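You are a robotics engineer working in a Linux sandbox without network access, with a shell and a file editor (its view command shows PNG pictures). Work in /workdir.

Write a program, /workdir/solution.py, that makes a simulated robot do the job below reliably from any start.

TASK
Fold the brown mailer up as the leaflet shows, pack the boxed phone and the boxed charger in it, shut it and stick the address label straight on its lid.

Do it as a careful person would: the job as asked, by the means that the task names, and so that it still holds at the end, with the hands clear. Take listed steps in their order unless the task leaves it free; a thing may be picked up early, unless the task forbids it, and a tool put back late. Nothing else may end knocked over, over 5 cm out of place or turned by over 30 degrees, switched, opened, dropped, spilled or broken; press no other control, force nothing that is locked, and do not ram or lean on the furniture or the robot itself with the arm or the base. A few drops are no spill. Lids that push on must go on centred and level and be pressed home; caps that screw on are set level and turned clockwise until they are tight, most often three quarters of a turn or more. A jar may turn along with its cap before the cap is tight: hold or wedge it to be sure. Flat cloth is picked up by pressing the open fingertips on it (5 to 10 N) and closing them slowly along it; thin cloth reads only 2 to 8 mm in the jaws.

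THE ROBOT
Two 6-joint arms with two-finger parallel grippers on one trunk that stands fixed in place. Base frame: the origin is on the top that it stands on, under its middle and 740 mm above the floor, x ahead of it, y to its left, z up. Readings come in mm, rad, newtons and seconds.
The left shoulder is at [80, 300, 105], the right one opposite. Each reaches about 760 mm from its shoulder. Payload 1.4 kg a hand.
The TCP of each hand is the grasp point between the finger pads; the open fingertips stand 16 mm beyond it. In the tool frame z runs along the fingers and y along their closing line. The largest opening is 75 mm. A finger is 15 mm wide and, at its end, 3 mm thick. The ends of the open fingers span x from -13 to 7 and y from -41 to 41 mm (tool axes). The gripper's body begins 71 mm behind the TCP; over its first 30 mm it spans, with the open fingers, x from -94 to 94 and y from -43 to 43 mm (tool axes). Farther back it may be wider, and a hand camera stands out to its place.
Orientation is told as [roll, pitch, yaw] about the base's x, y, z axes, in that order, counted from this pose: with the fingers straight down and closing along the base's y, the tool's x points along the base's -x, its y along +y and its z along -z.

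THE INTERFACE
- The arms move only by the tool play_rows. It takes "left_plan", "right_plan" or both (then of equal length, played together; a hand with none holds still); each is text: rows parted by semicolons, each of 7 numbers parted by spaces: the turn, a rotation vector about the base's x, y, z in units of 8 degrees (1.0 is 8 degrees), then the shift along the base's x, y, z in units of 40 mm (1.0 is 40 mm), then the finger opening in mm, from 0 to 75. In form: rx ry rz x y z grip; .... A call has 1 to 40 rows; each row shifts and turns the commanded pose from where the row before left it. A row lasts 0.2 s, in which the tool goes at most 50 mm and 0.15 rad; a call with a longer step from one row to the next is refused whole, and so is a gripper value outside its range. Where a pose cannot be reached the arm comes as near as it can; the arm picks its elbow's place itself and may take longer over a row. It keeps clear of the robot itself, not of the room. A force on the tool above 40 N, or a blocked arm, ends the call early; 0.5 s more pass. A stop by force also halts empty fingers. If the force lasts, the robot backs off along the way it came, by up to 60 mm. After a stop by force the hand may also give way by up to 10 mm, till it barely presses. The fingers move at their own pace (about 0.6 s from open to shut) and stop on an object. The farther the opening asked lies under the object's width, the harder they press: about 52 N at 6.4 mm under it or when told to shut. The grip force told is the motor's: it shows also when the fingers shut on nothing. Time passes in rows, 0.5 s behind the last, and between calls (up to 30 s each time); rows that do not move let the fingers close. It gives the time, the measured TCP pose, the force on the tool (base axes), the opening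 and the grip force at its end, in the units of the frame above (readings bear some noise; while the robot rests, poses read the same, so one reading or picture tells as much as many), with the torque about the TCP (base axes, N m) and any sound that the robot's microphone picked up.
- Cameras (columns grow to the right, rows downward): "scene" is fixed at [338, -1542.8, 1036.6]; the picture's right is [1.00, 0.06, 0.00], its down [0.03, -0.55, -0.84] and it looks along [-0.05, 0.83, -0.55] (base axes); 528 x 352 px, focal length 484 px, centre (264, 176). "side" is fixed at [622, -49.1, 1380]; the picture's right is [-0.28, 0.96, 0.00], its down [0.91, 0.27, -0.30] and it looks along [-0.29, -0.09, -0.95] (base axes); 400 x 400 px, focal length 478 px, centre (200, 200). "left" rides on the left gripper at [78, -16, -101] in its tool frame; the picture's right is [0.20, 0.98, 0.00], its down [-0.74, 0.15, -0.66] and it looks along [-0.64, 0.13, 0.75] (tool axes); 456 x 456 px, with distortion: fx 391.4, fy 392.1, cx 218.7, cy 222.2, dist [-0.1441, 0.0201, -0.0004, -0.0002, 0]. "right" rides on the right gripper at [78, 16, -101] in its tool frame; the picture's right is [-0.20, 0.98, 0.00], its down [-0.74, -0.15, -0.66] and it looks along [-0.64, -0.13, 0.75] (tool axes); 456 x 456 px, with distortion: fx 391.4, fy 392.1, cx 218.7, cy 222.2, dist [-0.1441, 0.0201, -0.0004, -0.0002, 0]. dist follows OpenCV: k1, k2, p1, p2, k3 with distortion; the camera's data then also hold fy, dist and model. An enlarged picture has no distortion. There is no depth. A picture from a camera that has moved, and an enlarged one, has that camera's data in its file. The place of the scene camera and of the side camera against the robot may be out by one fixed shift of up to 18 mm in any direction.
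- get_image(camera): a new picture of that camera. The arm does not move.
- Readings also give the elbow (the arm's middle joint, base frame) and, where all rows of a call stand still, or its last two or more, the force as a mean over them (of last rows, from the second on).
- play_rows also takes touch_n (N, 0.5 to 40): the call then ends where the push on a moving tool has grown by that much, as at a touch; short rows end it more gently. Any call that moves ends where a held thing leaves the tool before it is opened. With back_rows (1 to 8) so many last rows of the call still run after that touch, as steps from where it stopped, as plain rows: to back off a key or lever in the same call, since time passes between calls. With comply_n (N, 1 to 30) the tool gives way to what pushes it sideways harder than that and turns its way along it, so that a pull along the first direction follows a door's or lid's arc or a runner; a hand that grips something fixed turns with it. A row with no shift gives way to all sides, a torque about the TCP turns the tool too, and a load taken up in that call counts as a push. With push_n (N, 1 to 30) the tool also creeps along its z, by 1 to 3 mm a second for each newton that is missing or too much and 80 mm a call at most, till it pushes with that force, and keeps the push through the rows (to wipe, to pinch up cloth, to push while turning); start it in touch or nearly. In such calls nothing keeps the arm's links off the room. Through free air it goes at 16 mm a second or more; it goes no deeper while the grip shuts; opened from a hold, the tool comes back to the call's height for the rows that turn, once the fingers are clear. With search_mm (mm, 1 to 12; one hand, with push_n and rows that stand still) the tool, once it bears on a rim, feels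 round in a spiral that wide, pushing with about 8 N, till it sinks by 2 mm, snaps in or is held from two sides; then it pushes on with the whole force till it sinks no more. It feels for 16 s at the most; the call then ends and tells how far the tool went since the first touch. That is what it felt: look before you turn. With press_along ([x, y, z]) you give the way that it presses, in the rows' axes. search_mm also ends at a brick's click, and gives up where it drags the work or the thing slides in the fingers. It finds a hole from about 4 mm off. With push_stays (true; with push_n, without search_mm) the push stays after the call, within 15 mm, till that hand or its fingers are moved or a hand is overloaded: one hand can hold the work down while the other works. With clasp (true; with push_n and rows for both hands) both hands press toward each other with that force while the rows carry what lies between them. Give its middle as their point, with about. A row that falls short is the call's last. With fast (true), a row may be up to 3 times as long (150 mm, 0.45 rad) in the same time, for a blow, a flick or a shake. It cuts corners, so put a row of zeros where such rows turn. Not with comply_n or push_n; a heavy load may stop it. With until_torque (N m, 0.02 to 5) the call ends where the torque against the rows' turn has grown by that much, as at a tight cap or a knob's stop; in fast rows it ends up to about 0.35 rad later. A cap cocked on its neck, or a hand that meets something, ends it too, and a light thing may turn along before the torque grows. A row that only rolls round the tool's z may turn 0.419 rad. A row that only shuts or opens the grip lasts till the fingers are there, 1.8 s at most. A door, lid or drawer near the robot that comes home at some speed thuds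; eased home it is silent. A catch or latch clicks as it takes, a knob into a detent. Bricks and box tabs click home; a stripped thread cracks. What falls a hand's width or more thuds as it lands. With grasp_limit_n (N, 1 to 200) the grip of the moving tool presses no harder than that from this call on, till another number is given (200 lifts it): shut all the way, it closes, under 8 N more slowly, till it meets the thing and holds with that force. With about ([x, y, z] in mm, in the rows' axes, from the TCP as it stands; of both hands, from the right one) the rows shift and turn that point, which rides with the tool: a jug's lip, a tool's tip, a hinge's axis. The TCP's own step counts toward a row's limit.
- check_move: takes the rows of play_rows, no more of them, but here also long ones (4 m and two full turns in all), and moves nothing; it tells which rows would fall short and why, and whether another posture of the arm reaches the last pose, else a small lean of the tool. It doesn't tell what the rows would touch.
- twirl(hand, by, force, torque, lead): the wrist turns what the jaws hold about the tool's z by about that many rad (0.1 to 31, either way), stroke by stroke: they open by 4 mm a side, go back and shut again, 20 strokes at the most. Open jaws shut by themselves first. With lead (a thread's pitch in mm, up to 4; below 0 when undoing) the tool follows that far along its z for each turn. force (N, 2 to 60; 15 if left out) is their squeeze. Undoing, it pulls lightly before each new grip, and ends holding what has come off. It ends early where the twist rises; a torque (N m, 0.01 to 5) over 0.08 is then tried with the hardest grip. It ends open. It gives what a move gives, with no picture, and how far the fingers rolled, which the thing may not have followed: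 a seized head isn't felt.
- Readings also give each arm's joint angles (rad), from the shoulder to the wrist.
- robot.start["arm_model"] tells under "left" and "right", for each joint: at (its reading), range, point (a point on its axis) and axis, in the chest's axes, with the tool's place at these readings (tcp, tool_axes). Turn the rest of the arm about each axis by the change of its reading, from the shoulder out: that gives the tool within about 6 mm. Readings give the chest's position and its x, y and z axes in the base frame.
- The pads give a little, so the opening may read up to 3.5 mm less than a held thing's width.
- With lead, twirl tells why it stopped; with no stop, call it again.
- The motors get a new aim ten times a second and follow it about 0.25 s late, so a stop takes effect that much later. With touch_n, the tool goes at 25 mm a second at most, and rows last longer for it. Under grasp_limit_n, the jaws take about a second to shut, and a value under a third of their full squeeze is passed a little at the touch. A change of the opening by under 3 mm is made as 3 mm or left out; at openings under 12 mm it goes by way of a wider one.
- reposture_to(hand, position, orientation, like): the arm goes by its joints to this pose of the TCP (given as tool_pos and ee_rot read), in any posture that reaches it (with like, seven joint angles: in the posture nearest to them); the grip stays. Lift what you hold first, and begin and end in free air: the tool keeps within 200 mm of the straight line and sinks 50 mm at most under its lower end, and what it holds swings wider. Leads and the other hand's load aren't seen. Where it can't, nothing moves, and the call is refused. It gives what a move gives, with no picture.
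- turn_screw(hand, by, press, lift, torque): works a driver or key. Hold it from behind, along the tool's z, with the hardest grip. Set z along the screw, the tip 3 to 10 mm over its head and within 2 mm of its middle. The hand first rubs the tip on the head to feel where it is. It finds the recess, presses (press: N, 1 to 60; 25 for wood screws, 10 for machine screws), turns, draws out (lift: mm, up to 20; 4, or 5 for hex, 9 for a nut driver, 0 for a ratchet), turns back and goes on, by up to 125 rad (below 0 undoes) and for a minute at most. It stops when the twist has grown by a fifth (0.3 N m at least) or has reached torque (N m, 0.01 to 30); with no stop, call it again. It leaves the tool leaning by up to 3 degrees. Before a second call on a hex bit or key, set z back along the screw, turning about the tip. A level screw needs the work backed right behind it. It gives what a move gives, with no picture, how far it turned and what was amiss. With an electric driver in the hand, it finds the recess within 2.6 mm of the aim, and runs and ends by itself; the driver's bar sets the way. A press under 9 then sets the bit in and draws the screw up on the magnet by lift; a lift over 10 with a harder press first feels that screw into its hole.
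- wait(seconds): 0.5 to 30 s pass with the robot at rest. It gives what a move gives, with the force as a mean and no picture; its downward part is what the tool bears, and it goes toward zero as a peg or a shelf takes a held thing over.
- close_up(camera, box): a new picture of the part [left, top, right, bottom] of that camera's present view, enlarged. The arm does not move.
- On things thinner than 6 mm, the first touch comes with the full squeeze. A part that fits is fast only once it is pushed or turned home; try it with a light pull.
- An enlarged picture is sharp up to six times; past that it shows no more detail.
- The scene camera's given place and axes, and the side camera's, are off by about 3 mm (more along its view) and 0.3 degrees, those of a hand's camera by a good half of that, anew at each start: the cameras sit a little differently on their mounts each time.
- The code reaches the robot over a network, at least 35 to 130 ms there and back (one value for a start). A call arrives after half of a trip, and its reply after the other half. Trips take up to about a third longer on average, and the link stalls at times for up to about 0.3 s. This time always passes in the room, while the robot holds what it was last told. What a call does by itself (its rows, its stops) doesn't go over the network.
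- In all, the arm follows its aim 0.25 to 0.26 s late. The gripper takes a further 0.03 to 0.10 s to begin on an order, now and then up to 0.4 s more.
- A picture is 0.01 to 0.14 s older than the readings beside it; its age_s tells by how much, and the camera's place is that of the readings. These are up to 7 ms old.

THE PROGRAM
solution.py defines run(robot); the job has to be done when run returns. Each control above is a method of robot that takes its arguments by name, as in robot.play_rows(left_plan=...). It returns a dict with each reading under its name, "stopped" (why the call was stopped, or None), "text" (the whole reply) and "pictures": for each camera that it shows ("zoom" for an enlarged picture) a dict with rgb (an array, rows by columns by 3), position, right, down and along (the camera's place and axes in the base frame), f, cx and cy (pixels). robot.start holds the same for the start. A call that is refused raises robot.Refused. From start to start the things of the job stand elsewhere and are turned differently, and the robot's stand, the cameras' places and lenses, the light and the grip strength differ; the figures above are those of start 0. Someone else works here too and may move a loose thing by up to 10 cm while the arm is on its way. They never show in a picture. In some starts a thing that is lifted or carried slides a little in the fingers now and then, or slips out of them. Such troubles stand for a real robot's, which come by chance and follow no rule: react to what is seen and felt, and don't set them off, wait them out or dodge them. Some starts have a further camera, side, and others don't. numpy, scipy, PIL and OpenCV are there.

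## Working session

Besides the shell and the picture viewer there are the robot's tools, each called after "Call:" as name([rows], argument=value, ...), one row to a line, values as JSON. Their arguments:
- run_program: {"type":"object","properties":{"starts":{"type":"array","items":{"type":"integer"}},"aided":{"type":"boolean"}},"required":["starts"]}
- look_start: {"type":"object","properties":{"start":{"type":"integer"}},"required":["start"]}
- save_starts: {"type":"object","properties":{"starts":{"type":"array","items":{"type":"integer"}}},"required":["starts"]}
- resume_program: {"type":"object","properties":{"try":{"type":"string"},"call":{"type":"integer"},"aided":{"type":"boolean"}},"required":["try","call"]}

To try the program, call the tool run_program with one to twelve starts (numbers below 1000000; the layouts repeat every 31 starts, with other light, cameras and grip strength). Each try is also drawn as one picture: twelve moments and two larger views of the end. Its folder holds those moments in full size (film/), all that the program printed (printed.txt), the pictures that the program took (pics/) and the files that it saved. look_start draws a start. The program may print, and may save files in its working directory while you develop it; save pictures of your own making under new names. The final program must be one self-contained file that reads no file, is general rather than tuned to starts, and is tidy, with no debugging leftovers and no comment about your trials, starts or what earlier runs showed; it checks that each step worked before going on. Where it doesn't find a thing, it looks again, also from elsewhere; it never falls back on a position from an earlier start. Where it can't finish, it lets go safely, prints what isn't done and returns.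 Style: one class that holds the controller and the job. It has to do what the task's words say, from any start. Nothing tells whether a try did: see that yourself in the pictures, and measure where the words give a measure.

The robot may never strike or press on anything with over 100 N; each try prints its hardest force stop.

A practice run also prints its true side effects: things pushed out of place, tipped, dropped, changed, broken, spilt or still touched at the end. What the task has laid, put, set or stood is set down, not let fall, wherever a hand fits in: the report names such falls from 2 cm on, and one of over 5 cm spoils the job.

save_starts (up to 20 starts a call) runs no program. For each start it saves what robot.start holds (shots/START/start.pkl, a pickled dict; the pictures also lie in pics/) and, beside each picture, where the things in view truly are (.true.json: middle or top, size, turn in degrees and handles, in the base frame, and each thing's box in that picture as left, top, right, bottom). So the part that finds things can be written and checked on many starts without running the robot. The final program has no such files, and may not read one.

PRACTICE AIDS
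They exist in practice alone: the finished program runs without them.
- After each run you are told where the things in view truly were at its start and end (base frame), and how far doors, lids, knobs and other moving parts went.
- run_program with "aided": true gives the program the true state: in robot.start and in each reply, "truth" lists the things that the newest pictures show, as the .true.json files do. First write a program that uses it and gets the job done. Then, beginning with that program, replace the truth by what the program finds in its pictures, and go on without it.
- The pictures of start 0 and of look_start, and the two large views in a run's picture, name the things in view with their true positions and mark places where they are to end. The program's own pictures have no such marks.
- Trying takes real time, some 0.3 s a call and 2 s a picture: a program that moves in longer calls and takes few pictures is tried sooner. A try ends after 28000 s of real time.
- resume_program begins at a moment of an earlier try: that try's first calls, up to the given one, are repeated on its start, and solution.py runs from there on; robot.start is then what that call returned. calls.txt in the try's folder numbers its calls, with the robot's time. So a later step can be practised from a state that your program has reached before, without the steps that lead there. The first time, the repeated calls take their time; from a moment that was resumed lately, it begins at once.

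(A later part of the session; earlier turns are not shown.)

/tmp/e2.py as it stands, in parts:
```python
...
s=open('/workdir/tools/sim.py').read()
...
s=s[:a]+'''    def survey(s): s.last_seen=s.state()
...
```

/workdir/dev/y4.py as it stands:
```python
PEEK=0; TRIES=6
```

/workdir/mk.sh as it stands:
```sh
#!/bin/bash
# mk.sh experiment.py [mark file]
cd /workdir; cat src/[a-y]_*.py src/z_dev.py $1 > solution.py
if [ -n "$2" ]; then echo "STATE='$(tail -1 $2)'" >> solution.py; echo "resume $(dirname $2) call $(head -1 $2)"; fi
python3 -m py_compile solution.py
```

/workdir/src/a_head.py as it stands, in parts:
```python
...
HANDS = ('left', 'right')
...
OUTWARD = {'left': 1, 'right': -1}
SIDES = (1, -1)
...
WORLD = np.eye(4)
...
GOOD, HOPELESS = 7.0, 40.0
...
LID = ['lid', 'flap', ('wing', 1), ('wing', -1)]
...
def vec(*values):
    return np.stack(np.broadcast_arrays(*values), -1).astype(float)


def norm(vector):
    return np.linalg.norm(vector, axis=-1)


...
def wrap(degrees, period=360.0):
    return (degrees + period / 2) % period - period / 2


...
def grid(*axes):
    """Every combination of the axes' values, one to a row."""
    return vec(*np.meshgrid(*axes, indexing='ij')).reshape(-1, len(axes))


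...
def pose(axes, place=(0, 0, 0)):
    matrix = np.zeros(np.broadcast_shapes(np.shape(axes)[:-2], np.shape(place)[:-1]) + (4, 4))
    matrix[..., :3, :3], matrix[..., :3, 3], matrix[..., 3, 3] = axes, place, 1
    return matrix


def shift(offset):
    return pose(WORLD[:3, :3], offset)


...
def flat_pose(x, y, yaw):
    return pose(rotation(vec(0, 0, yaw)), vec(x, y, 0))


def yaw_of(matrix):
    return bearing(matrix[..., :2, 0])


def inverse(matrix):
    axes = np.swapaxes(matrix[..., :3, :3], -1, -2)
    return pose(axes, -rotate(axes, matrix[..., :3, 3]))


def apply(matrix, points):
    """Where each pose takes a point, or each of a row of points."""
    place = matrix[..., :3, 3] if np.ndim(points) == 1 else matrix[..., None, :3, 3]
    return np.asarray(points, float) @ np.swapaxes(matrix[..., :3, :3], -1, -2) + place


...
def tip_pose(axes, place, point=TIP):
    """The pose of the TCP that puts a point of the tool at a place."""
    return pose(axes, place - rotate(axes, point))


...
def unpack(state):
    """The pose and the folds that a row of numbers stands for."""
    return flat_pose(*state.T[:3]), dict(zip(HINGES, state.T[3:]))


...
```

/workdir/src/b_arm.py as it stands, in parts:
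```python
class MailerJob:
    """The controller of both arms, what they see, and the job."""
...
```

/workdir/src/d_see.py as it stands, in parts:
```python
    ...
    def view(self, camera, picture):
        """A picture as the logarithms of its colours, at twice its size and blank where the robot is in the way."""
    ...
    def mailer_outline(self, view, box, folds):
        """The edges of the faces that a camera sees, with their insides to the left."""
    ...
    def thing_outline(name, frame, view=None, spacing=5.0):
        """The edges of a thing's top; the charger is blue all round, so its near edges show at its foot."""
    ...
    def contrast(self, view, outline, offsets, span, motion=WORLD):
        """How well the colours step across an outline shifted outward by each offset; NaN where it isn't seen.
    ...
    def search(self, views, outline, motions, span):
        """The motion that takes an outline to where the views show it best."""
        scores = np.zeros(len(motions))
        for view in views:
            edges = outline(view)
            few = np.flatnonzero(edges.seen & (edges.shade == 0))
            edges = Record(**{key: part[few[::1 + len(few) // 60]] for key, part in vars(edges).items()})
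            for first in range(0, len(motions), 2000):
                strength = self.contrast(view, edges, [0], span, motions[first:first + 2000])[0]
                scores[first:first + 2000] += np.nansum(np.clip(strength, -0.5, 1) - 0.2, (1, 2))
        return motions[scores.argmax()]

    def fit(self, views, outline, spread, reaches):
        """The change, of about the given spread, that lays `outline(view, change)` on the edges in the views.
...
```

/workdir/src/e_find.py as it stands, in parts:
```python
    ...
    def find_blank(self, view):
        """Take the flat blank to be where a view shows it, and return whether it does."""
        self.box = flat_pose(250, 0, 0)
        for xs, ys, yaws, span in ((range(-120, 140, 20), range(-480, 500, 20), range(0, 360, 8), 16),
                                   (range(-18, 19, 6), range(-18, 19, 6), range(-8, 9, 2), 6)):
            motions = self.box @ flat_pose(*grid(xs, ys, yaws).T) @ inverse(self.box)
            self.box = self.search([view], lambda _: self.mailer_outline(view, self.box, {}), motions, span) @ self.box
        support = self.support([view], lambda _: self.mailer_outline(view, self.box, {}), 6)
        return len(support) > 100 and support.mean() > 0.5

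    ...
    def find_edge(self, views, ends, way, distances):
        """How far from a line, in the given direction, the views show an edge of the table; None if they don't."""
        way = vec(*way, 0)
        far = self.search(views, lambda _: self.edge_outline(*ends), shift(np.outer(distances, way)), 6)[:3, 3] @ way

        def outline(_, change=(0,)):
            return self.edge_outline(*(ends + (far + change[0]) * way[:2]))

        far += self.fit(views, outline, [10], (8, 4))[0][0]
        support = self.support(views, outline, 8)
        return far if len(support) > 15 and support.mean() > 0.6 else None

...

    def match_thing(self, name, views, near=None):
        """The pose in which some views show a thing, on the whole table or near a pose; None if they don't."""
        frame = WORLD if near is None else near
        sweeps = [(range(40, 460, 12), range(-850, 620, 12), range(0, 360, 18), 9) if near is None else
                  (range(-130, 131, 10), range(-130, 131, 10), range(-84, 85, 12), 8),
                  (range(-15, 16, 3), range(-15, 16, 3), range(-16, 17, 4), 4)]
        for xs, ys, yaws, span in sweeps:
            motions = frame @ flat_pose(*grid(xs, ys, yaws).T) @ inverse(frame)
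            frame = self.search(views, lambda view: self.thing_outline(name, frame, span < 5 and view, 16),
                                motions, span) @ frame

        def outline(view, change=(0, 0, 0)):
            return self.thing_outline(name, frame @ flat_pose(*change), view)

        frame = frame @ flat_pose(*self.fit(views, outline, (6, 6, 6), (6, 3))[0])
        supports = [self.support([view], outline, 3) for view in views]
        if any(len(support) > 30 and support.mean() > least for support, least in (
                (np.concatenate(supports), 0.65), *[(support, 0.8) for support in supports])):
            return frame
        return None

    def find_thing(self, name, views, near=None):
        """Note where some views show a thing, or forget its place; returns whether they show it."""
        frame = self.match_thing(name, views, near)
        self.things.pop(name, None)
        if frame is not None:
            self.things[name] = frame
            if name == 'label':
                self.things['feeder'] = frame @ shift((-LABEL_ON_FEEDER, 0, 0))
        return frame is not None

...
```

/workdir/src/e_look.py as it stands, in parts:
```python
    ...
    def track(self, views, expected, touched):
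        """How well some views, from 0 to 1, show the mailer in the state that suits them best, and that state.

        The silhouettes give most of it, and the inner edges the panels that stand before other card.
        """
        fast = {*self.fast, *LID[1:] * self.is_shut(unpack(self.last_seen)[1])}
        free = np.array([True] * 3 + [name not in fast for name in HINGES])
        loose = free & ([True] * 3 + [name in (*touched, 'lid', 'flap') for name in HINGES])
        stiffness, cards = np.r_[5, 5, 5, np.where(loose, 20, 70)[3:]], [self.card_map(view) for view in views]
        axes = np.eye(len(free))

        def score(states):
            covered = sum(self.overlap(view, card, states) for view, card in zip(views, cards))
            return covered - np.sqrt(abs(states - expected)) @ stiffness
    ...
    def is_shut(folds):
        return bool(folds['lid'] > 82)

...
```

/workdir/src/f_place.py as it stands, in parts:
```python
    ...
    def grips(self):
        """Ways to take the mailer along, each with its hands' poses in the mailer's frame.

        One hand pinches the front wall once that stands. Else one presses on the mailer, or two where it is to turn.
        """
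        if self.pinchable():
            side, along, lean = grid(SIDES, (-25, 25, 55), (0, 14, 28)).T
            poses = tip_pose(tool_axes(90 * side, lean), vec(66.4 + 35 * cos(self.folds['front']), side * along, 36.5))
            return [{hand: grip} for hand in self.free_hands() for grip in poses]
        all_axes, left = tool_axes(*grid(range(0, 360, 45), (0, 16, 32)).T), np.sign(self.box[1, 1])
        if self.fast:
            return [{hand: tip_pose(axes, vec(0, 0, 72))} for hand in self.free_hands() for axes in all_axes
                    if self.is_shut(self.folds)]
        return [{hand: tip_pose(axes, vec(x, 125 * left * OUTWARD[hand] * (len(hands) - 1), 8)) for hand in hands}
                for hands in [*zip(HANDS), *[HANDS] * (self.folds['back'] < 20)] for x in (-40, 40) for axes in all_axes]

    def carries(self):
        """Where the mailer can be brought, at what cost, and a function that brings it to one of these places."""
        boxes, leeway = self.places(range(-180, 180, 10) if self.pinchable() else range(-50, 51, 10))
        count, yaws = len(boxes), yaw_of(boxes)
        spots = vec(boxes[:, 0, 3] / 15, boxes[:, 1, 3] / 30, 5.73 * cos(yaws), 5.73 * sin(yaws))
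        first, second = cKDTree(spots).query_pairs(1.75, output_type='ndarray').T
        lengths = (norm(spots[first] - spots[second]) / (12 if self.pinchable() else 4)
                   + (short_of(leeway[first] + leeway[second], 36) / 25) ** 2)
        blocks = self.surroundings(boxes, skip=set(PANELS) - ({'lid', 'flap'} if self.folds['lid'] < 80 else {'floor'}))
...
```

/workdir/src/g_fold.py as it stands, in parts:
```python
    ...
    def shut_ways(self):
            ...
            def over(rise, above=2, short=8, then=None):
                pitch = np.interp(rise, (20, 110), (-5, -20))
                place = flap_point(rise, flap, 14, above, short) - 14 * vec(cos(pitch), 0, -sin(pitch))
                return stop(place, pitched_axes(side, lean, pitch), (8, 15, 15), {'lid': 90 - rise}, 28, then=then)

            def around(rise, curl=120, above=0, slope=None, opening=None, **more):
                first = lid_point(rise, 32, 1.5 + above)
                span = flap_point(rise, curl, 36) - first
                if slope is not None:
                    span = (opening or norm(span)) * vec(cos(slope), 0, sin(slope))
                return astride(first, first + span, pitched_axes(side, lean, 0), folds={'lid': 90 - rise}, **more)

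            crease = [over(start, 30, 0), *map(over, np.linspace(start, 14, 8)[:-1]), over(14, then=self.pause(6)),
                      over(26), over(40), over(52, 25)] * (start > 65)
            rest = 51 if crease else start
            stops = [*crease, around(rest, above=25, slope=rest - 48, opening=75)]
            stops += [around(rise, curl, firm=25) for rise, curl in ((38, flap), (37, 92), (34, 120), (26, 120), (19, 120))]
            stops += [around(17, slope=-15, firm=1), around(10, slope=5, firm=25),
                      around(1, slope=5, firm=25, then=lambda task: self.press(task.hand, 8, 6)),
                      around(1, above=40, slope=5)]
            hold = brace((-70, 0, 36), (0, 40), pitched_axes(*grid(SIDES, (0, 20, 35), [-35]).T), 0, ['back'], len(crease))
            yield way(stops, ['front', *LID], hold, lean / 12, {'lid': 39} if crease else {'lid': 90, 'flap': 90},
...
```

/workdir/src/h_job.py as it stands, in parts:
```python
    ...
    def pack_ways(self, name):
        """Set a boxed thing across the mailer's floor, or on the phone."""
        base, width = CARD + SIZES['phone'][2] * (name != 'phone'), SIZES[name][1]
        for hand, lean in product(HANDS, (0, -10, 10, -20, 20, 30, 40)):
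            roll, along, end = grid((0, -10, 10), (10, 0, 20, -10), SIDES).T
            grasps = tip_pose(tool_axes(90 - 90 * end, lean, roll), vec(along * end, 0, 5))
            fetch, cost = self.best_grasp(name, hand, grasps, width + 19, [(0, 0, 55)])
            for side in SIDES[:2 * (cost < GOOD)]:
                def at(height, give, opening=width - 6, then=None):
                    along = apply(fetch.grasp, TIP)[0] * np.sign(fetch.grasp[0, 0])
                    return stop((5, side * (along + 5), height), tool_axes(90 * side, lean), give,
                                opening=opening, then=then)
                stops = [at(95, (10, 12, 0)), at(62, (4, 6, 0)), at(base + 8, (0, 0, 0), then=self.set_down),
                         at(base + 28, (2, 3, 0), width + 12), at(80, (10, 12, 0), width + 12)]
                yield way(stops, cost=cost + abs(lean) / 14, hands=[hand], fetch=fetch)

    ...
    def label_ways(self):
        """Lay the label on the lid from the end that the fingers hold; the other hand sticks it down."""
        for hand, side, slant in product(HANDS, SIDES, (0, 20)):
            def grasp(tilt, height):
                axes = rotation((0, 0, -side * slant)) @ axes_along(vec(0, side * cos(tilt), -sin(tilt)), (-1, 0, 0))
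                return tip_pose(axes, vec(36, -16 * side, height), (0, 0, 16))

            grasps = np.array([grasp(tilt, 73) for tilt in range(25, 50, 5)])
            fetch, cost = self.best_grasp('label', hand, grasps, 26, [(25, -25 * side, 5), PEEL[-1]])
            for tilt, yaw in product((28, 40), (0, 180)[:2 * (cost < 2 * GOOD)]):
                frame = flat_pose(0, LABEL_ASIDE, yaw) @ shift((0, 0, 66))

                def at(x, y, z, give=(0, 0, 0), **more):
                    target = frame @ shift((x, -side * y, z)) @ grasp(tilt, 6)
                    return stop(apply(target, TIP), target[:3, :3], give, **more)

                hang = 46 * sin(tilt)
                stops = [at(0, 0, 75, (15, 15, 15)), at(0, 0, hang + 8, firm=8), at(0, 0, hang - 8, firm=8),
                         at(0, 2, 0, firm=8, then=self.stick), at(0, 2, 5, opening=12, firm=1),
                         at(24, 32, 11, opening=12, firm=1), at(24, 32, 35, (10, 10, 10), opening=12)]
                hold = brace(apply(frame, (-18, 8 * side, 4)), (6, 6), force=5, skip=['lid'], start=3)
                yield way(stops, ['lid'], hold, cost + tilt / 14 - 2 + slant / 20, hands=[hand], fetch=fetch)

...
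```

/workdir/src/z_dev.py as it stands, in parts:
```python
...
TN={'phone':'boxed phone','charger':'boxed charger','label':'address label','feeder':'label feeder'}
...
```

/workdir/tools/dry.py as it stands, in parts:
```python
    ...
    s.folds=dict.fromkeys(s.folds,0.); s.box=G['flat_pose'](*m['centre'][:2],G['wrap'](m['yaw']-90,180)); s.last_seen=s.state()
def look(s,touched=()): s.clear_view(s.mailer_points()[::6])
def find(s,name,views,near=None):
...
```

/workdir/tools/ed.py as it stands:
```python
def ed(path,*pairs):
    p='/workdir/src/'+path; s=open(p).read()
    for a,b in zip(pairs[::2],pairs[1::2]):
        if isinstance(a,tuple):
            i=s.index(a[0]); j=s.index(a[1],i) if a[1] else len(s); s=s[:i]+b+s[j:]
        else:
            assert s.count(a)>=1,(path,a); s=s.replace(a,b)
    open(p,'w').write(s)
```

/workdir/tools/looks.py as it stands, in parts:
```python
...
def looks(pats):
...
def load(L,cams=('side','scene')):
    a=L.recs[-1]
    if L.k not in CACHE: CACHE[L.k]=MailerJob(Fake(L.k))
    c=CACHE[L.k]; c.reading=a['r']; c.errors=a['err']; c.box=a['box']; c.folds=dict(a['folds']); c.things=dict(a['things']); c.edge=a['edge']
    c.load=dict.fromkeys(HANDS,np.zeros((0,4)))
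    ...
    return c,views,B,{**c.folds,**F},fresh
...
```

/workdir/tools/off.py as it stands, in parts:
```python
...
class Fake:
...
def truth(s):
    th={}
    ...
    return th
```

View /workdir/view/a.png

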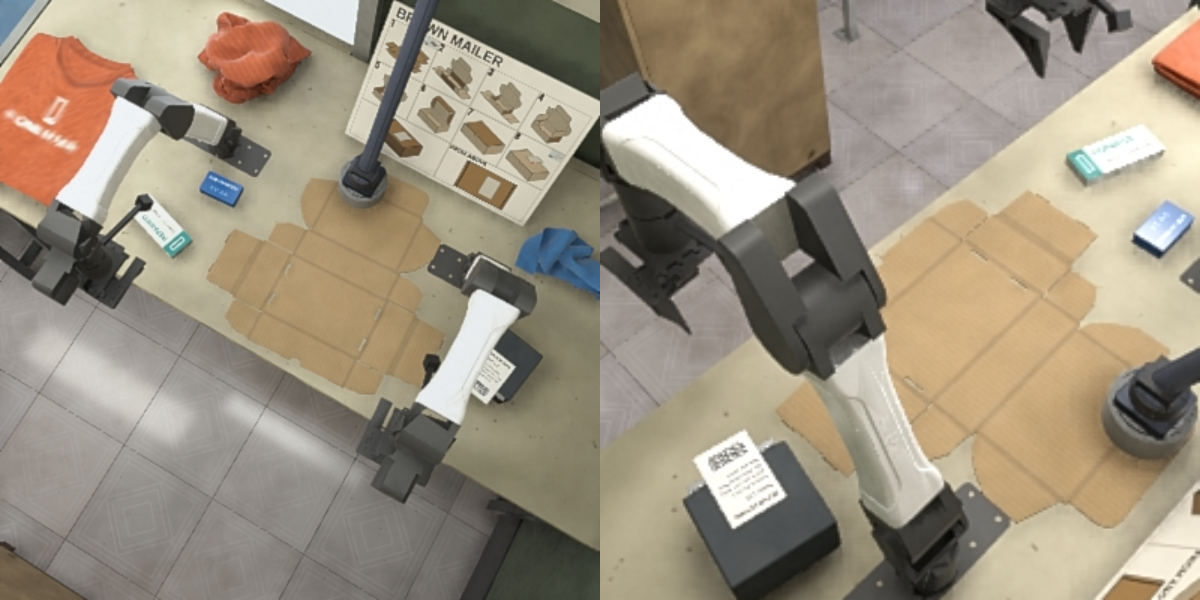

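```bash
cd /workdir && cat > /tmp/e4.py <<'E'
exec(open('/workdir/tools/ed.py').read())
ed('d_see.py',
'''"""The motion that takes an outline to where the views show it best."""''','''"""Some motions in the order of how well they take an outline to where the views show it."""''',
"return motions[scores.argmax()]","return motions[np.argsort(-scores)]")
ed('e_find.py',
"            self.box = self.search([view], lambda _: self.mailer_outline(view, self.box, {}), motions, span) @ self.box",
"            best = self.search([view], lambda _: self.mailer_outline(view, self.box, {}), motions, span)[0]\n            self.box = best @ self.box",
"shift(np.outer(distances, way)), 6)[:3, 3] @ way","shift(np.outer(distances, way)), 6)[0, :3, 3] @ way",
("    def match_thing(","    def find_thing("),
'''    def settle_thing(self, name, views, frame):
        """Lay a thing's outline on the edges near a pose; returns how well the views show it there, and its pose."""
        motions = frame @ flat_pose(*grid(*[range(-15, 16, 3)] * 2, range(-16, 17, 4)).T) @ inverse(frame)
        frame = self.search(views, lambda view: self.thing_outline(name, frame, view, 16), motions, 4)[0] @ frame

        def outline(view, change=(0, 0, 0)):
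            return self.thing_outline(name, frame @ flat_pose(*change), view)

        frame = frame @ flat_pose(*self.fit(views, outline, (6, 6, 6), (6, 3))[0])
        supports = [self.support([view], outline, 3) for view in views]
        return max(support.sum() / max(45, len(support)) - doubt for support, doubt in (
            (np.concatenate(supports), 0), *[(support, 0.15) for support in supports])), frame

    def match_thing(self, name, views, near=None):
        """The pose in which some views show a thing, on the whole table or near a pose; None if they don't."""
        frame, sweep = WORLD, grid(range(40, 460, 12), range(-850, 620, 12), range(0, 360, 18))
        if near is not None:
            frame, sweep = near, grid(*[range(-130, 131, 10)] * 2, range(-84, 85, 12))
        frames, fits = self.search(views, lambda _: self.thing_outline(name, frame, None, 16),
                                   frame @ flat_pose(*sweep.T) @ inverse(frame), 9) @ frame, []
        for _ in range(6):
            fits.append(self.settle_thing(name, views, frames[0]))
            frames = frames[norm(apply(frames, (50, 0, 0)) - apply(frames[0], (50, 0, 0)))
                            + norm((frames - frames[0])[:, :3, 3]) > 40]
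        support, frame = max(fits, key=lambda fit: fit[0])
        return frame if support > 0.65 else None

''')
ed('f_place.py',
("        return [{hand: tip_pose(axes, vec(x, 125","    def carries"),
'''        teams = [*zip(HANDS), HANDS] if self.folds['back'] < 20 else zip(HANDS)
        return [{hand: tip_pose(axes, vec(x, 125 * left * OUTWARD[hand] * (len(hands) - 1), 8)) for hand in hands}
                for hands in teams for x in (-40, 40) for axes in all_axes]

''')
ed('g_fold.py',"over(52, 25)] * (start > 65)","over(52, 25)] if start > 65 else []")
ed('h_job.py',"for side in SIDES[:2 * (cost < GOOD)]:","for side in SIDES if cost < 2 * GOOD else ():",
"product((28, 40), (0, 180)[:2 * (cost < 2 * GOOD)])","product((28, 40), (0, 180)) if cost < 2 * GOOD else ()")
ed('e_look.py',"fast = {*self.fast, *LID[1:] * self.is_shut(unpack(self.last_seen)[1])}","fast = self.fast.union(LID[1:] if self.is_shut(unpack(self.last_seen)[1]) else ())",
"return bool(folds['lid'] > 82)","return folds['lid'] > 82")
E
python3 /tmp/e4.py; cat > tools/ft.py <<'E'
# ft.py pattern... : find things in the full views of recorded surveys
exec(open('/workdir/tools/looks.py').read())
cams=('scene',) if 'S' in sys.argv else ('side','scene'); E=[]; n=0
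class J(MailerJob):
    def settle_thing(s,*a): r=MailerJob.settle_thing(s,*a); s.fits.append(r); return r
for pat in sys.argv[1:]:
  for d in sorted(glob.glob('/workdir/runs/'+pat+'*')):
    R=pickle.load(open(d+'/rec.pkl','rb')); k=int(d.split('start')[-1])%31
    if R[0]['n']: continue
    j=max(i for i,r in enumerate(R[:32]) if r['cam'] in HANDS); F=[r for r in R[:j+4] if r['cam'] in cams and r['pic']['f']<600]; last=F[-1]; V=[]
    c=J(Fake(k)); c.errors={**c.errors,**last['err']}; c.box=last['box']
    for r in F: c.reading=r['r']; V.append(c.view(r['cam'],dict(r['pic'],rgb=cv2.imdecode(r['pic']['rgb'],1)[:,:,::-1].copy())))
    tr=truth(k); out=[]; n+=1
    for name in('phone','charger','label'):
        c.fits=[]; t0=time.time(); X=c.match_thing(name,V); t=tr[TN[name]]; yaw=t['yaw']-90*(name=='label')+90*(name!='label' and t['size'][1]>t['size'][0])
        err=lambda X:np.r_[X[:2,3]-t['centre'][:2],wrap(yaw_of(X)-yaw,360 if name=='label' else 180)]
        good=max([s for s,f in c.fits if norm(err(f))<10]+[0]); bad=max([s for s,f in c.fits if norm(err(f))>=10]+[0]); E.append((good,bad))
        if X is None or norm(err(X))>4 or good<0.72 or bad>0.62: out.append(f'{name} {good:.2f}/{bad:.2f} {None if X is None else err(X).round()}')
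    if out: print(d[14:],len(V),*out,flush=True)
print(n,np.percentile(np.array(E).reshape(-1,3,2),50,axis=0).round(2).tolist(),round(time.time()-t0,1))
E
export OMP_NUM_THREADS=1; (python3 tools/ft.py 060 086 > /tmp/s1 2>&1 & python3 tools/ft.py 062 064 065 066 078 > /tmp/s2 2>&1; wait); cat /tmp/s1 /tmp/s2 | cut -c1-200
```

```text
Traceback (most recent call last):
  File "/workdir/tools/ft.py", line 11, in <module>
    c=J(Fake(k)); c.errors={**c.errors,**last['err']}; c.box=last['box']
                                         ~~~~^^^^^^^
KeyError: 'err'
062_start1 4 charger 0.98/0.66 [-1.  1.  2.] label 0.83/0.63 [1. 1. 1.]
062_start15 4 phone 0.86/0.65 [-7.  2.  0.] charger 0.94/0.90 [-8. -0.  1.] label 0.78/0.50 [-5.  1.  2.]
062_start21 4 phone 0.77/0.75 [ 6.  1. -0.] charger 0.98/0.69 [ 6. -2.  0.] label 0.76/0.51 [ 6.  0. -1.]
062_start22 4 phone 0.79/0.49 [ 4. -0. -1.] charger 0.81/0.67 [ 3. -1. -2.] label 0.81/0.58 [ 6.  0. -1.]
062_start28 4 phone 0.96/0.84 [3. 2. 0.] charger 0.98/0.74 [ 2.  2. -1.] label 0.84/0.66 [ 1. -0. -1.]
062_start6 4 phone 0.92/0.54 [ 1. -4. -0.] charger 1.00/0.00 [ 2. -4.  1.] label 0.85/0.56 [ 4. -4.  1.]
064_start0 2 phone 0.00/0.88 [ 3. 12. -1.] charger 0.00/0.94 [ 2. 16.  0.] label 0.00/0.72 [-1. 12. -0.]
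064_start1 2 charger 0.96/0.89 [-3.  4.  1.] label 0.85/0.84 [0. 9. 2.]
064_start5 2 phone 0.91/0.62 [6. 3. 2.] charger 0.90/0.87 [3. 5. 0.] label 0.72/0.51 [ 7.  3. -0.]
065_start0 4 phone 0.92/0.65 [-2.  2.  0.] charger 0.99/0.00 [-2.  5. -0.] label 0.81/0.67 [-0.  2.  0.]
065_start1 4 charger 0.98/0.89 [-0.  2. -0.]
065_start2 4 charger 0.98/0.84 [-4.  2. -2.]
065_start5 4 label 0.83/0.63 [ 1. -0. -1.]
066_start1 4 charger 0.98/0.89 [-0.  2. -0.]
066_start2 4 charger 0.98/0.81 [-4.  2. -3.]
066_start28 4 phone 0.96/0.85 [1. 0. 0.] charger 0.99/0.85 [1. 1. 1.]
066_start3 4 charger 0.97/0.85 [-2.  0. -2.] label 0.80/0.65 [-0.  1. -1.]
078_start0 4 phone 0.92/0.65 [-2.  2.  0.] charger 0.99/0.00 [-2.  5.  0.] label 0.81/0.67 [ 0.  2. -1.]
078_start1 4 charger 0.98/0.89 [-0.  1. -0.] label 0.83/0.62 [0. 2. 2.]
078_start3 4 charger 0.97/0.84 [-2.  0. -2.] label 0.79/0.66 [-0.  1. -1.]
078_start4 4 phone 0.79/0.68 [ 2.  0. -0.] label 0.71/0.57 [ 0.  0. -1.]
078_start7 4 charger 0.96/0.71 [-2.  2.  1.] label 0.83/0.63 [-1.  1.  2.]
078_start8 4 charger 0.99/0.96 [-2.  2.  0.]
078_start9 4 charger 0.97/0.91 [-3.  3. -0.]
25 [[0.92, 0.59], [0.98, 0.84], [0.81, 0.61]] 3.1
```

```bash
cd /workdir && python3 - <<'E'
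s=open('/workdir/tools/ft.py').read()
s=s.replace("if norm(err(f))>=10]+[0])","if norm(err(f))>=30]+[0]); far=[err(f).round() for s,f in c.fits if s==bad]").replace("out.append(f'{name} {good:.2f}/{bad:.2f} {None if X is None else err(X).round()}')","out.append(f'{name} {good:.2f}/{bad:.2f} {None if X is None else err(X).round()}'+str(far[:1])[6:-1])").replace("norm(err(X))>4","norm(err(X))>6")
open('/workdir/tools/ft.py','w').write(s)
E
export OMP_NUM_THREADS=1; (python3 tools/ft.py 086 085 > /tmp/s1 2>&1 & python3 tools/ft.py 062 066 078 > /tmp/s2 2>&1; wait); cat /tmp/s1 /tmp/s2 | cut -c1-200 | sed 's/\. / /g; s/  */ /g'
```

```text
086_start126 4 charger 0.96/0.64 [-1 -0 -0.]([-0., 4., 38.]) label 0.83/0.66 [-1 3 1.]([ 11., -15., 93.])
086_start134 4 label 0.72/0.59 [1 2 1.]([-17., -19., 91.])
085_start124 2 phone 0.00/0.55 None([ 73., -268., 5.]) charger 0.00/0.64 [-15 -11 1.]([ -9., -12., 26.]) label 0.00/0.62 [-11 -6 -1.]([ 41., -797., 100.])
085_start125 2 phone 0.00/0.46 [-10 -6 0.]([ 30., -107., -1.]) charger 0.00/0.00 [-12 -6 0.] label 0.00/0.47 [-13 -1 0.]([ -13., -1., -179.])
085_start126 2 phone 0.00/0.52 [ -3 -10 -0.]([ 87., -225., 85.]) charger 0.81/0.00 [-5 -7 -1.] label 0.58/0.53 [ 2 19 2.]([ -0., 18., 176.])
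085_start128 2 phone 0.00/0.57 [ 5 -21 -0.]([ -4., -46., -0.]) charger 0.84/0.00 [ 7 -2 -3.] label 0.00/0.73 [ 24 -908 -64.]([ 24., -908., -64.])
10 [[0.82, 0.51], [0.91, 0.0], [0.74, 0.54]] 1.8
062_start1 4 label 0.83/0.63 [1 1 1.]([-24., 9., 86.])
062_start15 4 phone 0.86/0.65 [-7 2 0.]([ 143., -210., -39.]) charger 0.94/0.56 [-8 -0 1.]([-6., 5., 36.])
062_start21 4 phone 0.77/0.75 [ 6 1 -0.]([ 54., 711., 20.]) charger 0.98/0.69 [ 6 -2 0.]([ 58., -394., -7.]) label 0.76/0.51 [ 6 0 -1.]([ 6., 0., 179.])
062_start22 4 label 0.81/0.58 [ 6 0 -1.]([ 5., -0., -179.])
062_start28 4 phone 0.96/0.84 [3 2 0.]([ 21., 896., -47.]) label 0.84/0.66 [ 1 -0 -1.]([ 3., 2., -178.])
066_start1 4 charger 0.98/0.63 [-0 2 -0.]([ 2., 6., -31.])
066_start28 4 phone 0.96/0.85 [1 0 0.]([ 18., 892., -45.])
078_start0 4 label 0.81/0.67 [ 0 2 -1.]([ -79., -108., -178.])
078_start1 4 label 0.83/0.62 [0 2 2.]([-25., 8., 84.])
078_start4 4 label 0.71/0.41 [ 0 0 -1.]([-49., 10., 179.])
18 [[0.92, 0.46], [0.98, 0.0], [0.81, 0.55]] 3.4
```

```bash
cd /workdir && cat > /tmp/e5.py <<'E'
exec(open('/workdir/tools/ed.py').read())
ed('e_find.py',
("        supports = [self.support([view], outline, 3)","    def match_thing("),
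'''        strengths = np.hstack([self.contrast(view, outline(view), np.linspace(-2, 2, 5), 2.0)[0] for view in views])
        return np.clip(np.nan_to_num(strengths).max(1), 0, 1).mean(), frame

''',"return frame if support > 0.65 else None","return frame if support > 0.75 else None")
E
python3 /tmp/e5.py; sed -i 's/good<0.72 or bad>0.62/good<0.82 or bad>0.7/' tools/ft.py; export OMP_NUM_THREADS=1; (python3 tools/ft.py 086 085_start128 065 > /tmp/s1 2>&1 & python3 tools/ft.py 062 066 078 > /tmp/s2 2>&1; wait); cat /tmp/s1 /tmp/s2 | cut -c1-200 | sed 's/\. / /g; s/  */ /g'; python3 tools/ft.py 086 078 S | cut -c1-200 | sed 's/\. / /g; s/  */ /g'
```

```text
086_start124 4 label 0.77/0.60 [-1 -0 1.]([ 139., -889., -70.])
086_start126 4 charger 1.00/0.79 [-1 -0 -0.]([-0., 4., 38.]) label 0.82/0.58 [-1 2 0.]([ -1., 4., 179.])
086_start134 4 label 0.74/0.67 None([-17., -19., 91.])
085_start128 2 phone 0.00/0.58 [ 5 -21 -0.]([ -4., -46., -0.]) charger 0.99/0.00 [ 7 -2 -3.] label 0.00/0.53 None([ 6., -11., -180.])
065_start0 4 label 0.79/0.54 [ 0 1 -1.]([ -1., 1., 178.])
065_start1 4 charger 1.00/0.74 [-0 2 -0.]([ 2., 5., -30.])
11 [[0.96, 0.51], [1.0, 0.0], [0.83, 0.58]] 3.4
062_start15 4 phone 0.94/0.65 [-7 2 0.]([ 143., -210., -39.]) charger 1.00/0.65 [-8 -0 1.]([-6., 5., 36.])
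062_start21 4 phone 0.77/0.60 [ 6 1 -0.]([ 54., 711., 20.]) charger 0.98/0.38 [ 6 -2 0.]([ 58., -394., -7.]) label 0.89/0.55 [ 6 0 -1.]([-9., 17., 88.])
062_start22 4 phone 0.81/0.59 [ 4 -0 -1.]([ 119., -204., 15.]) label 0.87/0.64 [ 6 0 -1.]([ 5., -0., -179.])
066_start1 4 charger 1.00/0.73 [-0 2 -0.]([ 2., 6., -31.])
078_start0 4 label 0.80/0.54 [ 0 2 -1.]([ -79., -108., -178.])
078_start4 4 label 0.80/0.45 [ 1 1 -0.]([-49., 10., 179.])
078_start9 4 charger 1.00/0.70 [-3 3 -0.]([-0., -2., 38.])
18 [[0.97, 0.53], [1.0, 0.0], [0.87, 0.56]] 3.8
086_start124 2 phone 0.00/0.63 None([ 85., -272., 2.]) label 0.73/0.59 None([ 109., -895., -79.])
086_start126 2 charger 0.97/0.00 [-2 6 -0.] label 0.65/0.60 None([ -5., 6., 173.])
086_start128 2 charger 0.81/0.65 [-2 -6 1.]([ 2., -2., 33.]) label 0.00/0.49 None([-109., -753., 114.])
086_start129 2 label 0.75/0.63 None([ -7., -20., 95.])
086_start134 2 label 0.57/0.63 None([-15., -23., 88.])
078_start0 2 charger 0.99/0.00 [-2 6 -1.] label 0.00/0.49 None([ -79., -111., -179.])
078_start3 2 label 0.45/0.55 None([ -55., -82., -175.])
078_start4 2 phone 0.67/0.44 None([ -93., -283., 17.]) charger 0.66/0.44 None([ 49., -595., 87.]) label 0.70/0.39 None([ 2., -876., -168.])
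078_start7 2 charger 0.99/0.00 [-4 5 -1.] label 0.78/0.53 [-2 3 2.]([-43., -82., 177.])
078_start8 2 label 0.68/0.61 None([ 9., -11., 89.])
078_start9 2 charger 1.00/0.00 [-6 3 0.] label 0.70/0.48 None([ -2., 1., -178.])
14 [[0.92, 0.62], [0.99, 0.0], [0.7, 0.54]] 2.0
```

```bash
cd /workdir && sed -i 's/support > 0.75 else None/support > 0.7 else None/' src/e_find.py && sed -i 's/^def look(s,touched=()): s.clear_view(s.mailer_points()\[::6\])/def look(s,touched=()): s.clear_view(s.mailer_points()[::6]); s.box,s.folds=G["unpack"](s.state()); s.last_seen=s.state()/' tools/dry.py && ./mk.sh dev/y4.py; export OMP_NUM_THREADS=1; (timeout 500 python3 tools/dry.py 2 > /tmp/s1 2>&1 & timeout 500 python3 tools/dry.py 21 > /tmp/s2 2>&1; wait); for f in /tmp/s1 /tmp/s2; do cut -c1-150 $f | grep -v "calib" | tail -9; done
```

```text
#387 940s carry l[66. 55. 36.] to [356.  12.  29.]
#402 960s do r cost 1.5/0.7
#416 988s do r cost 0.7/0.7
#423 1011s do l cost 2.7/1.2 hold [-70.  -0.  36.] z [ 0.6 -0.  -0.8]
#428 1037s do l cost 2.7/1.2 hold [-70.  -0.  36.] z [ 0.6 -0.  -0.8]
#452 1080s do l cost 1.2/1.0 hold [-18.  12.  70.] z [ 0.2 -0.1 -1. ]
#465 1107s do l cost 0.0/0.0
end #469 1128s real 126 cpu 125

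#386 951s carry r[66. 55. 36.] to [324. -42.  27.]
#401 978s do r cost 0.2/0.2
#415 1004s do r cost 26.8/2.0
#421 1019s do l cost 2.5/1.2 hold [-70.   0.  36.] z [ 0.6  0.  -0.8]
#426 1044s do l cost 2.1/1.2 hold [-70.   0.  36.] z [ 0.6  0.  -0.8]
#450 1091s do r cost 1.3/0.9 hold [-18.  31.  70.] z [-0.2 -0.1 -1. ]
#464 1123s do r cost 0.0/0.0
end #468 1138s real 109 cpu 109
```

Call:
run_program(starts=[155,156,157,158,159,161,162,163,167,176], aided=true)

```text
start 155: the program ran to its end; ended at 1247 s after 563 calls; force stops 1, the hardest at 40 N; side effects: none; picture: runs/087_start155/film.png
truly, at the start (base frame, mm): brown mailer middle [233.0, -131.0, 2.0], turned 70.0 degrees; boxed phone middle [309.0, -468.0, 9.0], turned 90.0 degrees; brown mailer inside top [229.0, -130.0, 3.0], turned 70.0 degrees; boxed charger middle [186.0, -474.0, 10.0], turned -100.0 degrees; address label middle [240.0, 216.0, 75.0], turned 83.0 degrees; brown mailer left front ear middle [278.0, -291.0, 2.0], turned to -0.0 degrees (shut 90.0, open 0.0); brown mailer front wall middle [325.0, -164.0, 2.0], turned to 0.0 degrees (shut 90.0, open 0.0); label feeder middle [202.0, 221.0, 38.0], turned 83.0 degrees; brown mailer left outer wall middle [185.0, -263.0, 2.0], turned to 0.0 degrees (shut 90.0, open 0.0); brown mailer left wall top middle [174.0, -296.0, 2.0], turned to 0.0 degrees (shut 90.0, open 0.0); brown mailer left inner wall middle [162.0, -328.0, 2.0], turned to 0.0 degrees (shut 90.0, open 0.0); brown mailer right inner wall middle [303.0, 66.0, 2.0], turned to 0.0 degrees (shut 90.0, open 0.0); brown mailer right front ear middle [369.0, -37.0, 2.0], turned to -0.0 degrees (shut 90.0, open 0.0); brown mailer right wall top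 middle [291.0, 34.0, 2.0], turned to 0.0 degrees (shut 90.0, open 0.0); brown mailer left back ear middle [96.0, -225.0, 2.0], turned to 0.0 degrees (shut 90.0, open 0.0); brown mailer right outer wall middle [280.0, 1.0, 2.0], turned to 0.0 degrees (shut 90.0, open 0.0)
truly, at the end (base frame, mm): brown mailer middle [315.0, -25.0, 2.0], turned 138.0 degrees; boxed phone middle [312.0, -18.0, 12.0], turned 138.0 degrees; brown mailer inside top [313.0, -28.0, 3.0], turned 138.0 degrees; boxed charger middle [311.0, -18.0, 31.0], turned -42.0 degrees; address label middle [296.0, -9.0, 64.0], turned 138.0 degrees; brown mailer left wall top middle [393.0, -96.0, 65.0], turned to 81.5 degrees (shut 90.0, open 0.0); brown mailer left back ear middle [369.0, -123.0, 31.0], turned to 89.6 degrees (shut 90.0, open 0.0); brown mailer left outer wall middle [395.0, -98.0, 33.0], turned to 89.6 degrees (shut 90.0, open 0.0); brown mailer left inner wall middle [390.0, -93.0, 35.0], turned to 97.7 degrees (shut 90.0, open 0.0); brown mailer left lid wing middle [385.0, -89.0, 39.0], turned to 97.1 degrees (shut 90.0, open 0.0); brown mailer left front ear middle [418.0, -69.0, 32.0], turned to 89.6 degrees (shut 90.0, open 0.0); brown mailer back wall middle [271.0, -74.0, 33.0], turned to 90.6 degrees (shut 90.0, open 0.0); brown mailer lid middle [315.0, -26.0, 62.0], turned to 91.5 degrees (shut 90.0, open 0.0); label feeder middle [202.0, 221.0, 38.0], turned 83.0 degrees; brown mailer tuck flap middle [358.0, 22.0, 32.0], turned to 88.1 degrees (shut 90.0, open 0.0); brown mailer front wall middle [360.0, 24.0, 33.0], turned to 89.8 degrees (shut 90.0, open 0.0)
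truly, parts that move: brown mailer left front ear turns from 90 (shut) to 0 (open) degrees: -0 at the start, -77.1 to 169.4 on the way, 89.6 at the end; brown mailer front wall turns from 90 (shut) to 0 (open) degrees: 0 at the start, 0 to 161 on the way, 89.8 at the end; brown mailer left outer wall turns from 90 (shut) to 0 (open) degrees: 0 at the start, 0 to 90.4 on the way, 89.6 at the end; brown mailer left wall top turns from 90 (shut) to 0 (open) degrees: 0 at the start, -0.1 to 99.1 on the way, 81.5 at the end; brown mailer left inner wall turns from 90 (shut) to 0 (open) degrees: 0 at the start, -0.1 to 109.8 on the way, 97.7 at the end; brown mailer right inner wall turns from 90 (shut) to 0 (open) degrees: 0 at the start, 0 to 111.4 on the way, 98 at the end; brown mailer right front ear turns from 90 (shut) to 0 (open) degrees: -0 at the start, -77.1 to 153.8 on the way, 89.6 at the end; brown mailer right wall top turns from 90 (shut) to 0 (open) degrees: 0 at the start, 0 to 98.2 on the way, 81.2 at the end

start 156: the program ran to its end; ended at 1299 s after 572 calls; force stops 0; side effects: none; picture: runs/087_start156/film.png
truly, at the start (base frame, mm): brown mailer middle [293.0, -226.0, 2.0], turned 91.0 degrees; boxed phone middle [299.0, -630.0, 9.0], turned 112.0 degrees; brown mailer inside top [289.0, -226.0, 3.0], turned 91.0 degrees; boxed charger middle [157.0, -593.0, 10.0], turned 177.0 degrees; address label middle [287.0, 117.0, 75.0], turned 102.0 degrees; brown mailer left front ear middle [392.0, -358.0, 2.0], turned to -0.0 degrees (shut 90.0, open 0.0); brown mailer front wall middle [390.0, -224.0, 2.0], turned to 0.0 degrees (shut 90.0, open 0.0); brown mailer left outer wall middle [296.0, -366.0, 2.0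], turned to -0.0 degrees (shut 90.0, open 0.0); brown mailer left wall top middle [297.0, -401.0, 2.0], turned to 0.0 degrees (shut 90.0, open 0.0); brown mailer left inner wall middle [297.0, -435.0, 2.0], turned to 0.0 degrees (shut 90.0, open 0.0); brown mailer right front ear middle [386.0, -89.0, 2.0], turned to 0.0 degrees (shut 90.0, open 0.0); brown mailer left back ear middle [199.0, -363.0, 2.0], turned to 0.0 degrees (shut 90.0, open 0.0); brown mailer back wall middle [194.0, -228.0, 2.0], turned to 0.0 degrees (shut 90.0, open 0.0); label feeder middle [250.0, 109.0, 38.0], turned 102.0 degrees; brown mailer right outer wall middle [289.0, -86.0, 2.0], turned to 0.0 degrees (shut 90.0, open 0.0); brown mailer right wall top middle [288.0, -51.0, 2.0], turned to 0.0 degrees (shut 90.0, open 0.0)
truly, at the end (base frame, mm): brown mailer middle [347.0, -127.0, 2.0], turned 109.0 degrees; boxed phone middle [350.0, -119.0, 12.0], turned 109.0 degrees; brown mailer inside top [343.0, -128.0, 3.0], turned 109.0 degrees; boxed charger middle [345.0, -119.0, 31.0], turned -71.0 degrees; address label middle [341.0, -106.0, 64.0], turned 108.0 degrees; label feeder middle [250.0, 109.0, 38.0], turned 102.0 degrees; brown mailer left back ear middle [347.0, -238.0, 31.0], turned to 89.6 degrees (shut 90.0, open 0.0); brown mailer left wall top middle [381.0, -226.0, 65.0], turned to 82.0 degrees (shut 90.0, open 0.0); brown mailer right wall top middle [313.0, -27.0, 65.0], turned to 81.4 degrees (shut 90.0, open 0.0); brown mailer left outer wall middle [382.0, -229.0, 33.0], turned to 89.6 degrees (shut 90.0, open 0.0); brown mailer right front ear middle [348.0, -16.0, 32.0], turned to 89.6 degrees (shut 90.0, open 0.0); brown mailer left inner wall middle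 [380.0, -223.0, 34.0], turned to 97.3 degrees (shut 90.0, open 0.0); brown mailer left lid wing middle [377.0, -215.0, 39.0], turned to 99.0 degrees (shut 90.0, open 0.0); brown mailer right outer wall middle [312.0, -24.0, 33.0], turned to 89.6 degrees (shut 90.0, open 0.0); brown mailer right inner wall middle [314.0, -31.0, 35.0], turned to 97.8 degrees (shut 90.0, open 0.0); brown mailer right lid wing middle [316.0, -37.0, 39.0], turned to 95.6 degrees (shut 90.0, open 0.0)
truly, parts that move: brown mailer left front ear turns from 90 (shut) to 0 (open) degrees: -0 at the start, -76.5 to 151.5 on the way, 89.6 at the end; brown mailer front wall turns from 90 (shut) to 0 (open) degrees: 0 at the start, 0 to 160.8 on the way, 89.6 at the end; brown mailer left outer wall turns from 90 (shut) to 0 (open) degrees: -0 at the start, -0.1 to 90.4 on the way, 89.6 at the end; brown mailer left wall top turns from 90 (shut) to 0 (open) degrees: 0 at the start, 0 to 98.3 on the way, 82 at the end; brown mailer left inner wall turns from 90 (shut) to 0 (open) degrees: 0 at the start, 0 to 110 on the way, 97.3 at the end; brown mailer right front ear turns from 90 (shut) to 0 (open) degrees: 0 at the start, -76.5 to 170.2 on the way, 89.6 at the end; brown mailer left back ear turns from 90 (shut) to 0 (open) degrees: 0 at the start, -75.9 to 145.6 on the way, 89.6 at the end; brown mailer back wall turns from 90 (shut) to 0 (open) degrees: 0 at the start, 0 to 160.4 on the way, 90.6 at the end

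start 157: the program ran to its end; ended at 1160 s after 593 calls; force stops 0; side effects: none; picture: runs/087_start157/film.png
truly, at the start (base frame, mm): brown mailer middle [251.0, -228.0, 2.0], turned 119.0 degrees; boxed phone middle [312.0, -614.0, 9.0], turned -166.0 degrees; brown mailer inside top [247.0, -230.0, 3.0], turned 119.0 degrees; boxed charger middle [173.0, -538.0, 10.0], turned 15.0 degrees; address label middle [240.0, 167.0, 75.0], turned 74.0 degrees; brown mailer left front ear middle [401.0, -298.0, 2.0], turned to -0.0 degrees (shut 90.0, open 0.0); brown mailer left outer wall middle [319.0, -350.0, 2.0], turned to 0.0 degrees (shut 90.0, open 0.0); brown mailer left wall top middle [336.0, -380.0, 2.0], turned to 0.0 degrees (shut 90.0, open 0.0); brown mailer left inner wall middle [353.0, -410.0, 2.0], turned to 0.0 degrees (shut 90.0, open 0.0); brown mailer front wall middle [336.0, -180.0, 2.0], turned to 0.0 degrees (shut 90.0, open 0.0); brown mailer left back ear middle [232.0, -393.0, 2.0], turned to 0.0 degrees (shut 90.0, open 0.0); label feeder middle [204.0, 177.0, 38.0], turned 74.0 degrees; brown mailer back wall middle [165.0, -276.0, 2.0], turned to -0.0 degrees (shut 90.0, open 0.0); brown mailer right front ear middle [269.0, -63.0, 2.0], turned to -0.0 degrees (shut 90.0, open 0.0); brown mailer right outer wall middle [182.0, -105.0, 2.0], turned to 0.0 degrees (shut 90.0, open 0.0); brown mailer left lid wing middle [138.0, -429.0, 2.0], turned to 0.0 degrees (shut 90.0, open 0.0)
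truly, at the end (base frame, mm): brown mailer middle [323.0, -161.0, 2.0], turned -110.0 degrees; boxed phone middle [312.0, -614.0, 9.0], turned -166.0 degrees; brown mailer inside top [326.0, -163.0, 3.0], turned -110.0 degrees; boxed charger middle [173.0, -538.0, 10.0], turned 15.0 degrees; address label middle [240.0, 167.0, 75.0], turned 74.0 degrees; brown mailer right lid wing middle [392.0, -314.0, 113.0], turned to 0.0 degrees (shut 90.0, open 0.0); label feeder middle [204.0, 177.0, 38.0], turned 74.0 degrees; brown mailer right back ear middle [361.0, -312.0, 30.0], turned to -36.2 degrees (shut 90.0, open 0.0); brown mailer right inner wall middle [252.0, -358.0, 2.0], turned to -0.1 degrees (shut 90.0, open 0.0); brown mailer right wall top middle [264.0, -326.0, 2.0], turned to -0.1 degrees (shut 90.0, open 0.0); brown mailer left wall top middle [372.0, -23.0, 55.0], turned to 52.5 degrees (shut 90.0, open 0.0); brown mailer right outer wall middle [276.0, -293.0, 2.0], turned to 0.5 degrees (shut 90.0, open 0.0); brown mailer tuck flap middle [492.0, -222.0, 179.0], turned to -0.8 degrees (shut 90.0, open 0.0); brown mailer left inner wall middle [361.0, -53.0, 64.0], turned to 63.9 degrees (shut 90.0, open 0.0); brown mailer left outer wall middle [366.0, -41.0, 26.0], turned to 51.8 degrees (shut 90.0, open 0.0); brown mailer right front ear middle [199.0, -253.0, 32.0], turned to -39.9 degrees (shut 90.0, open 0.0)
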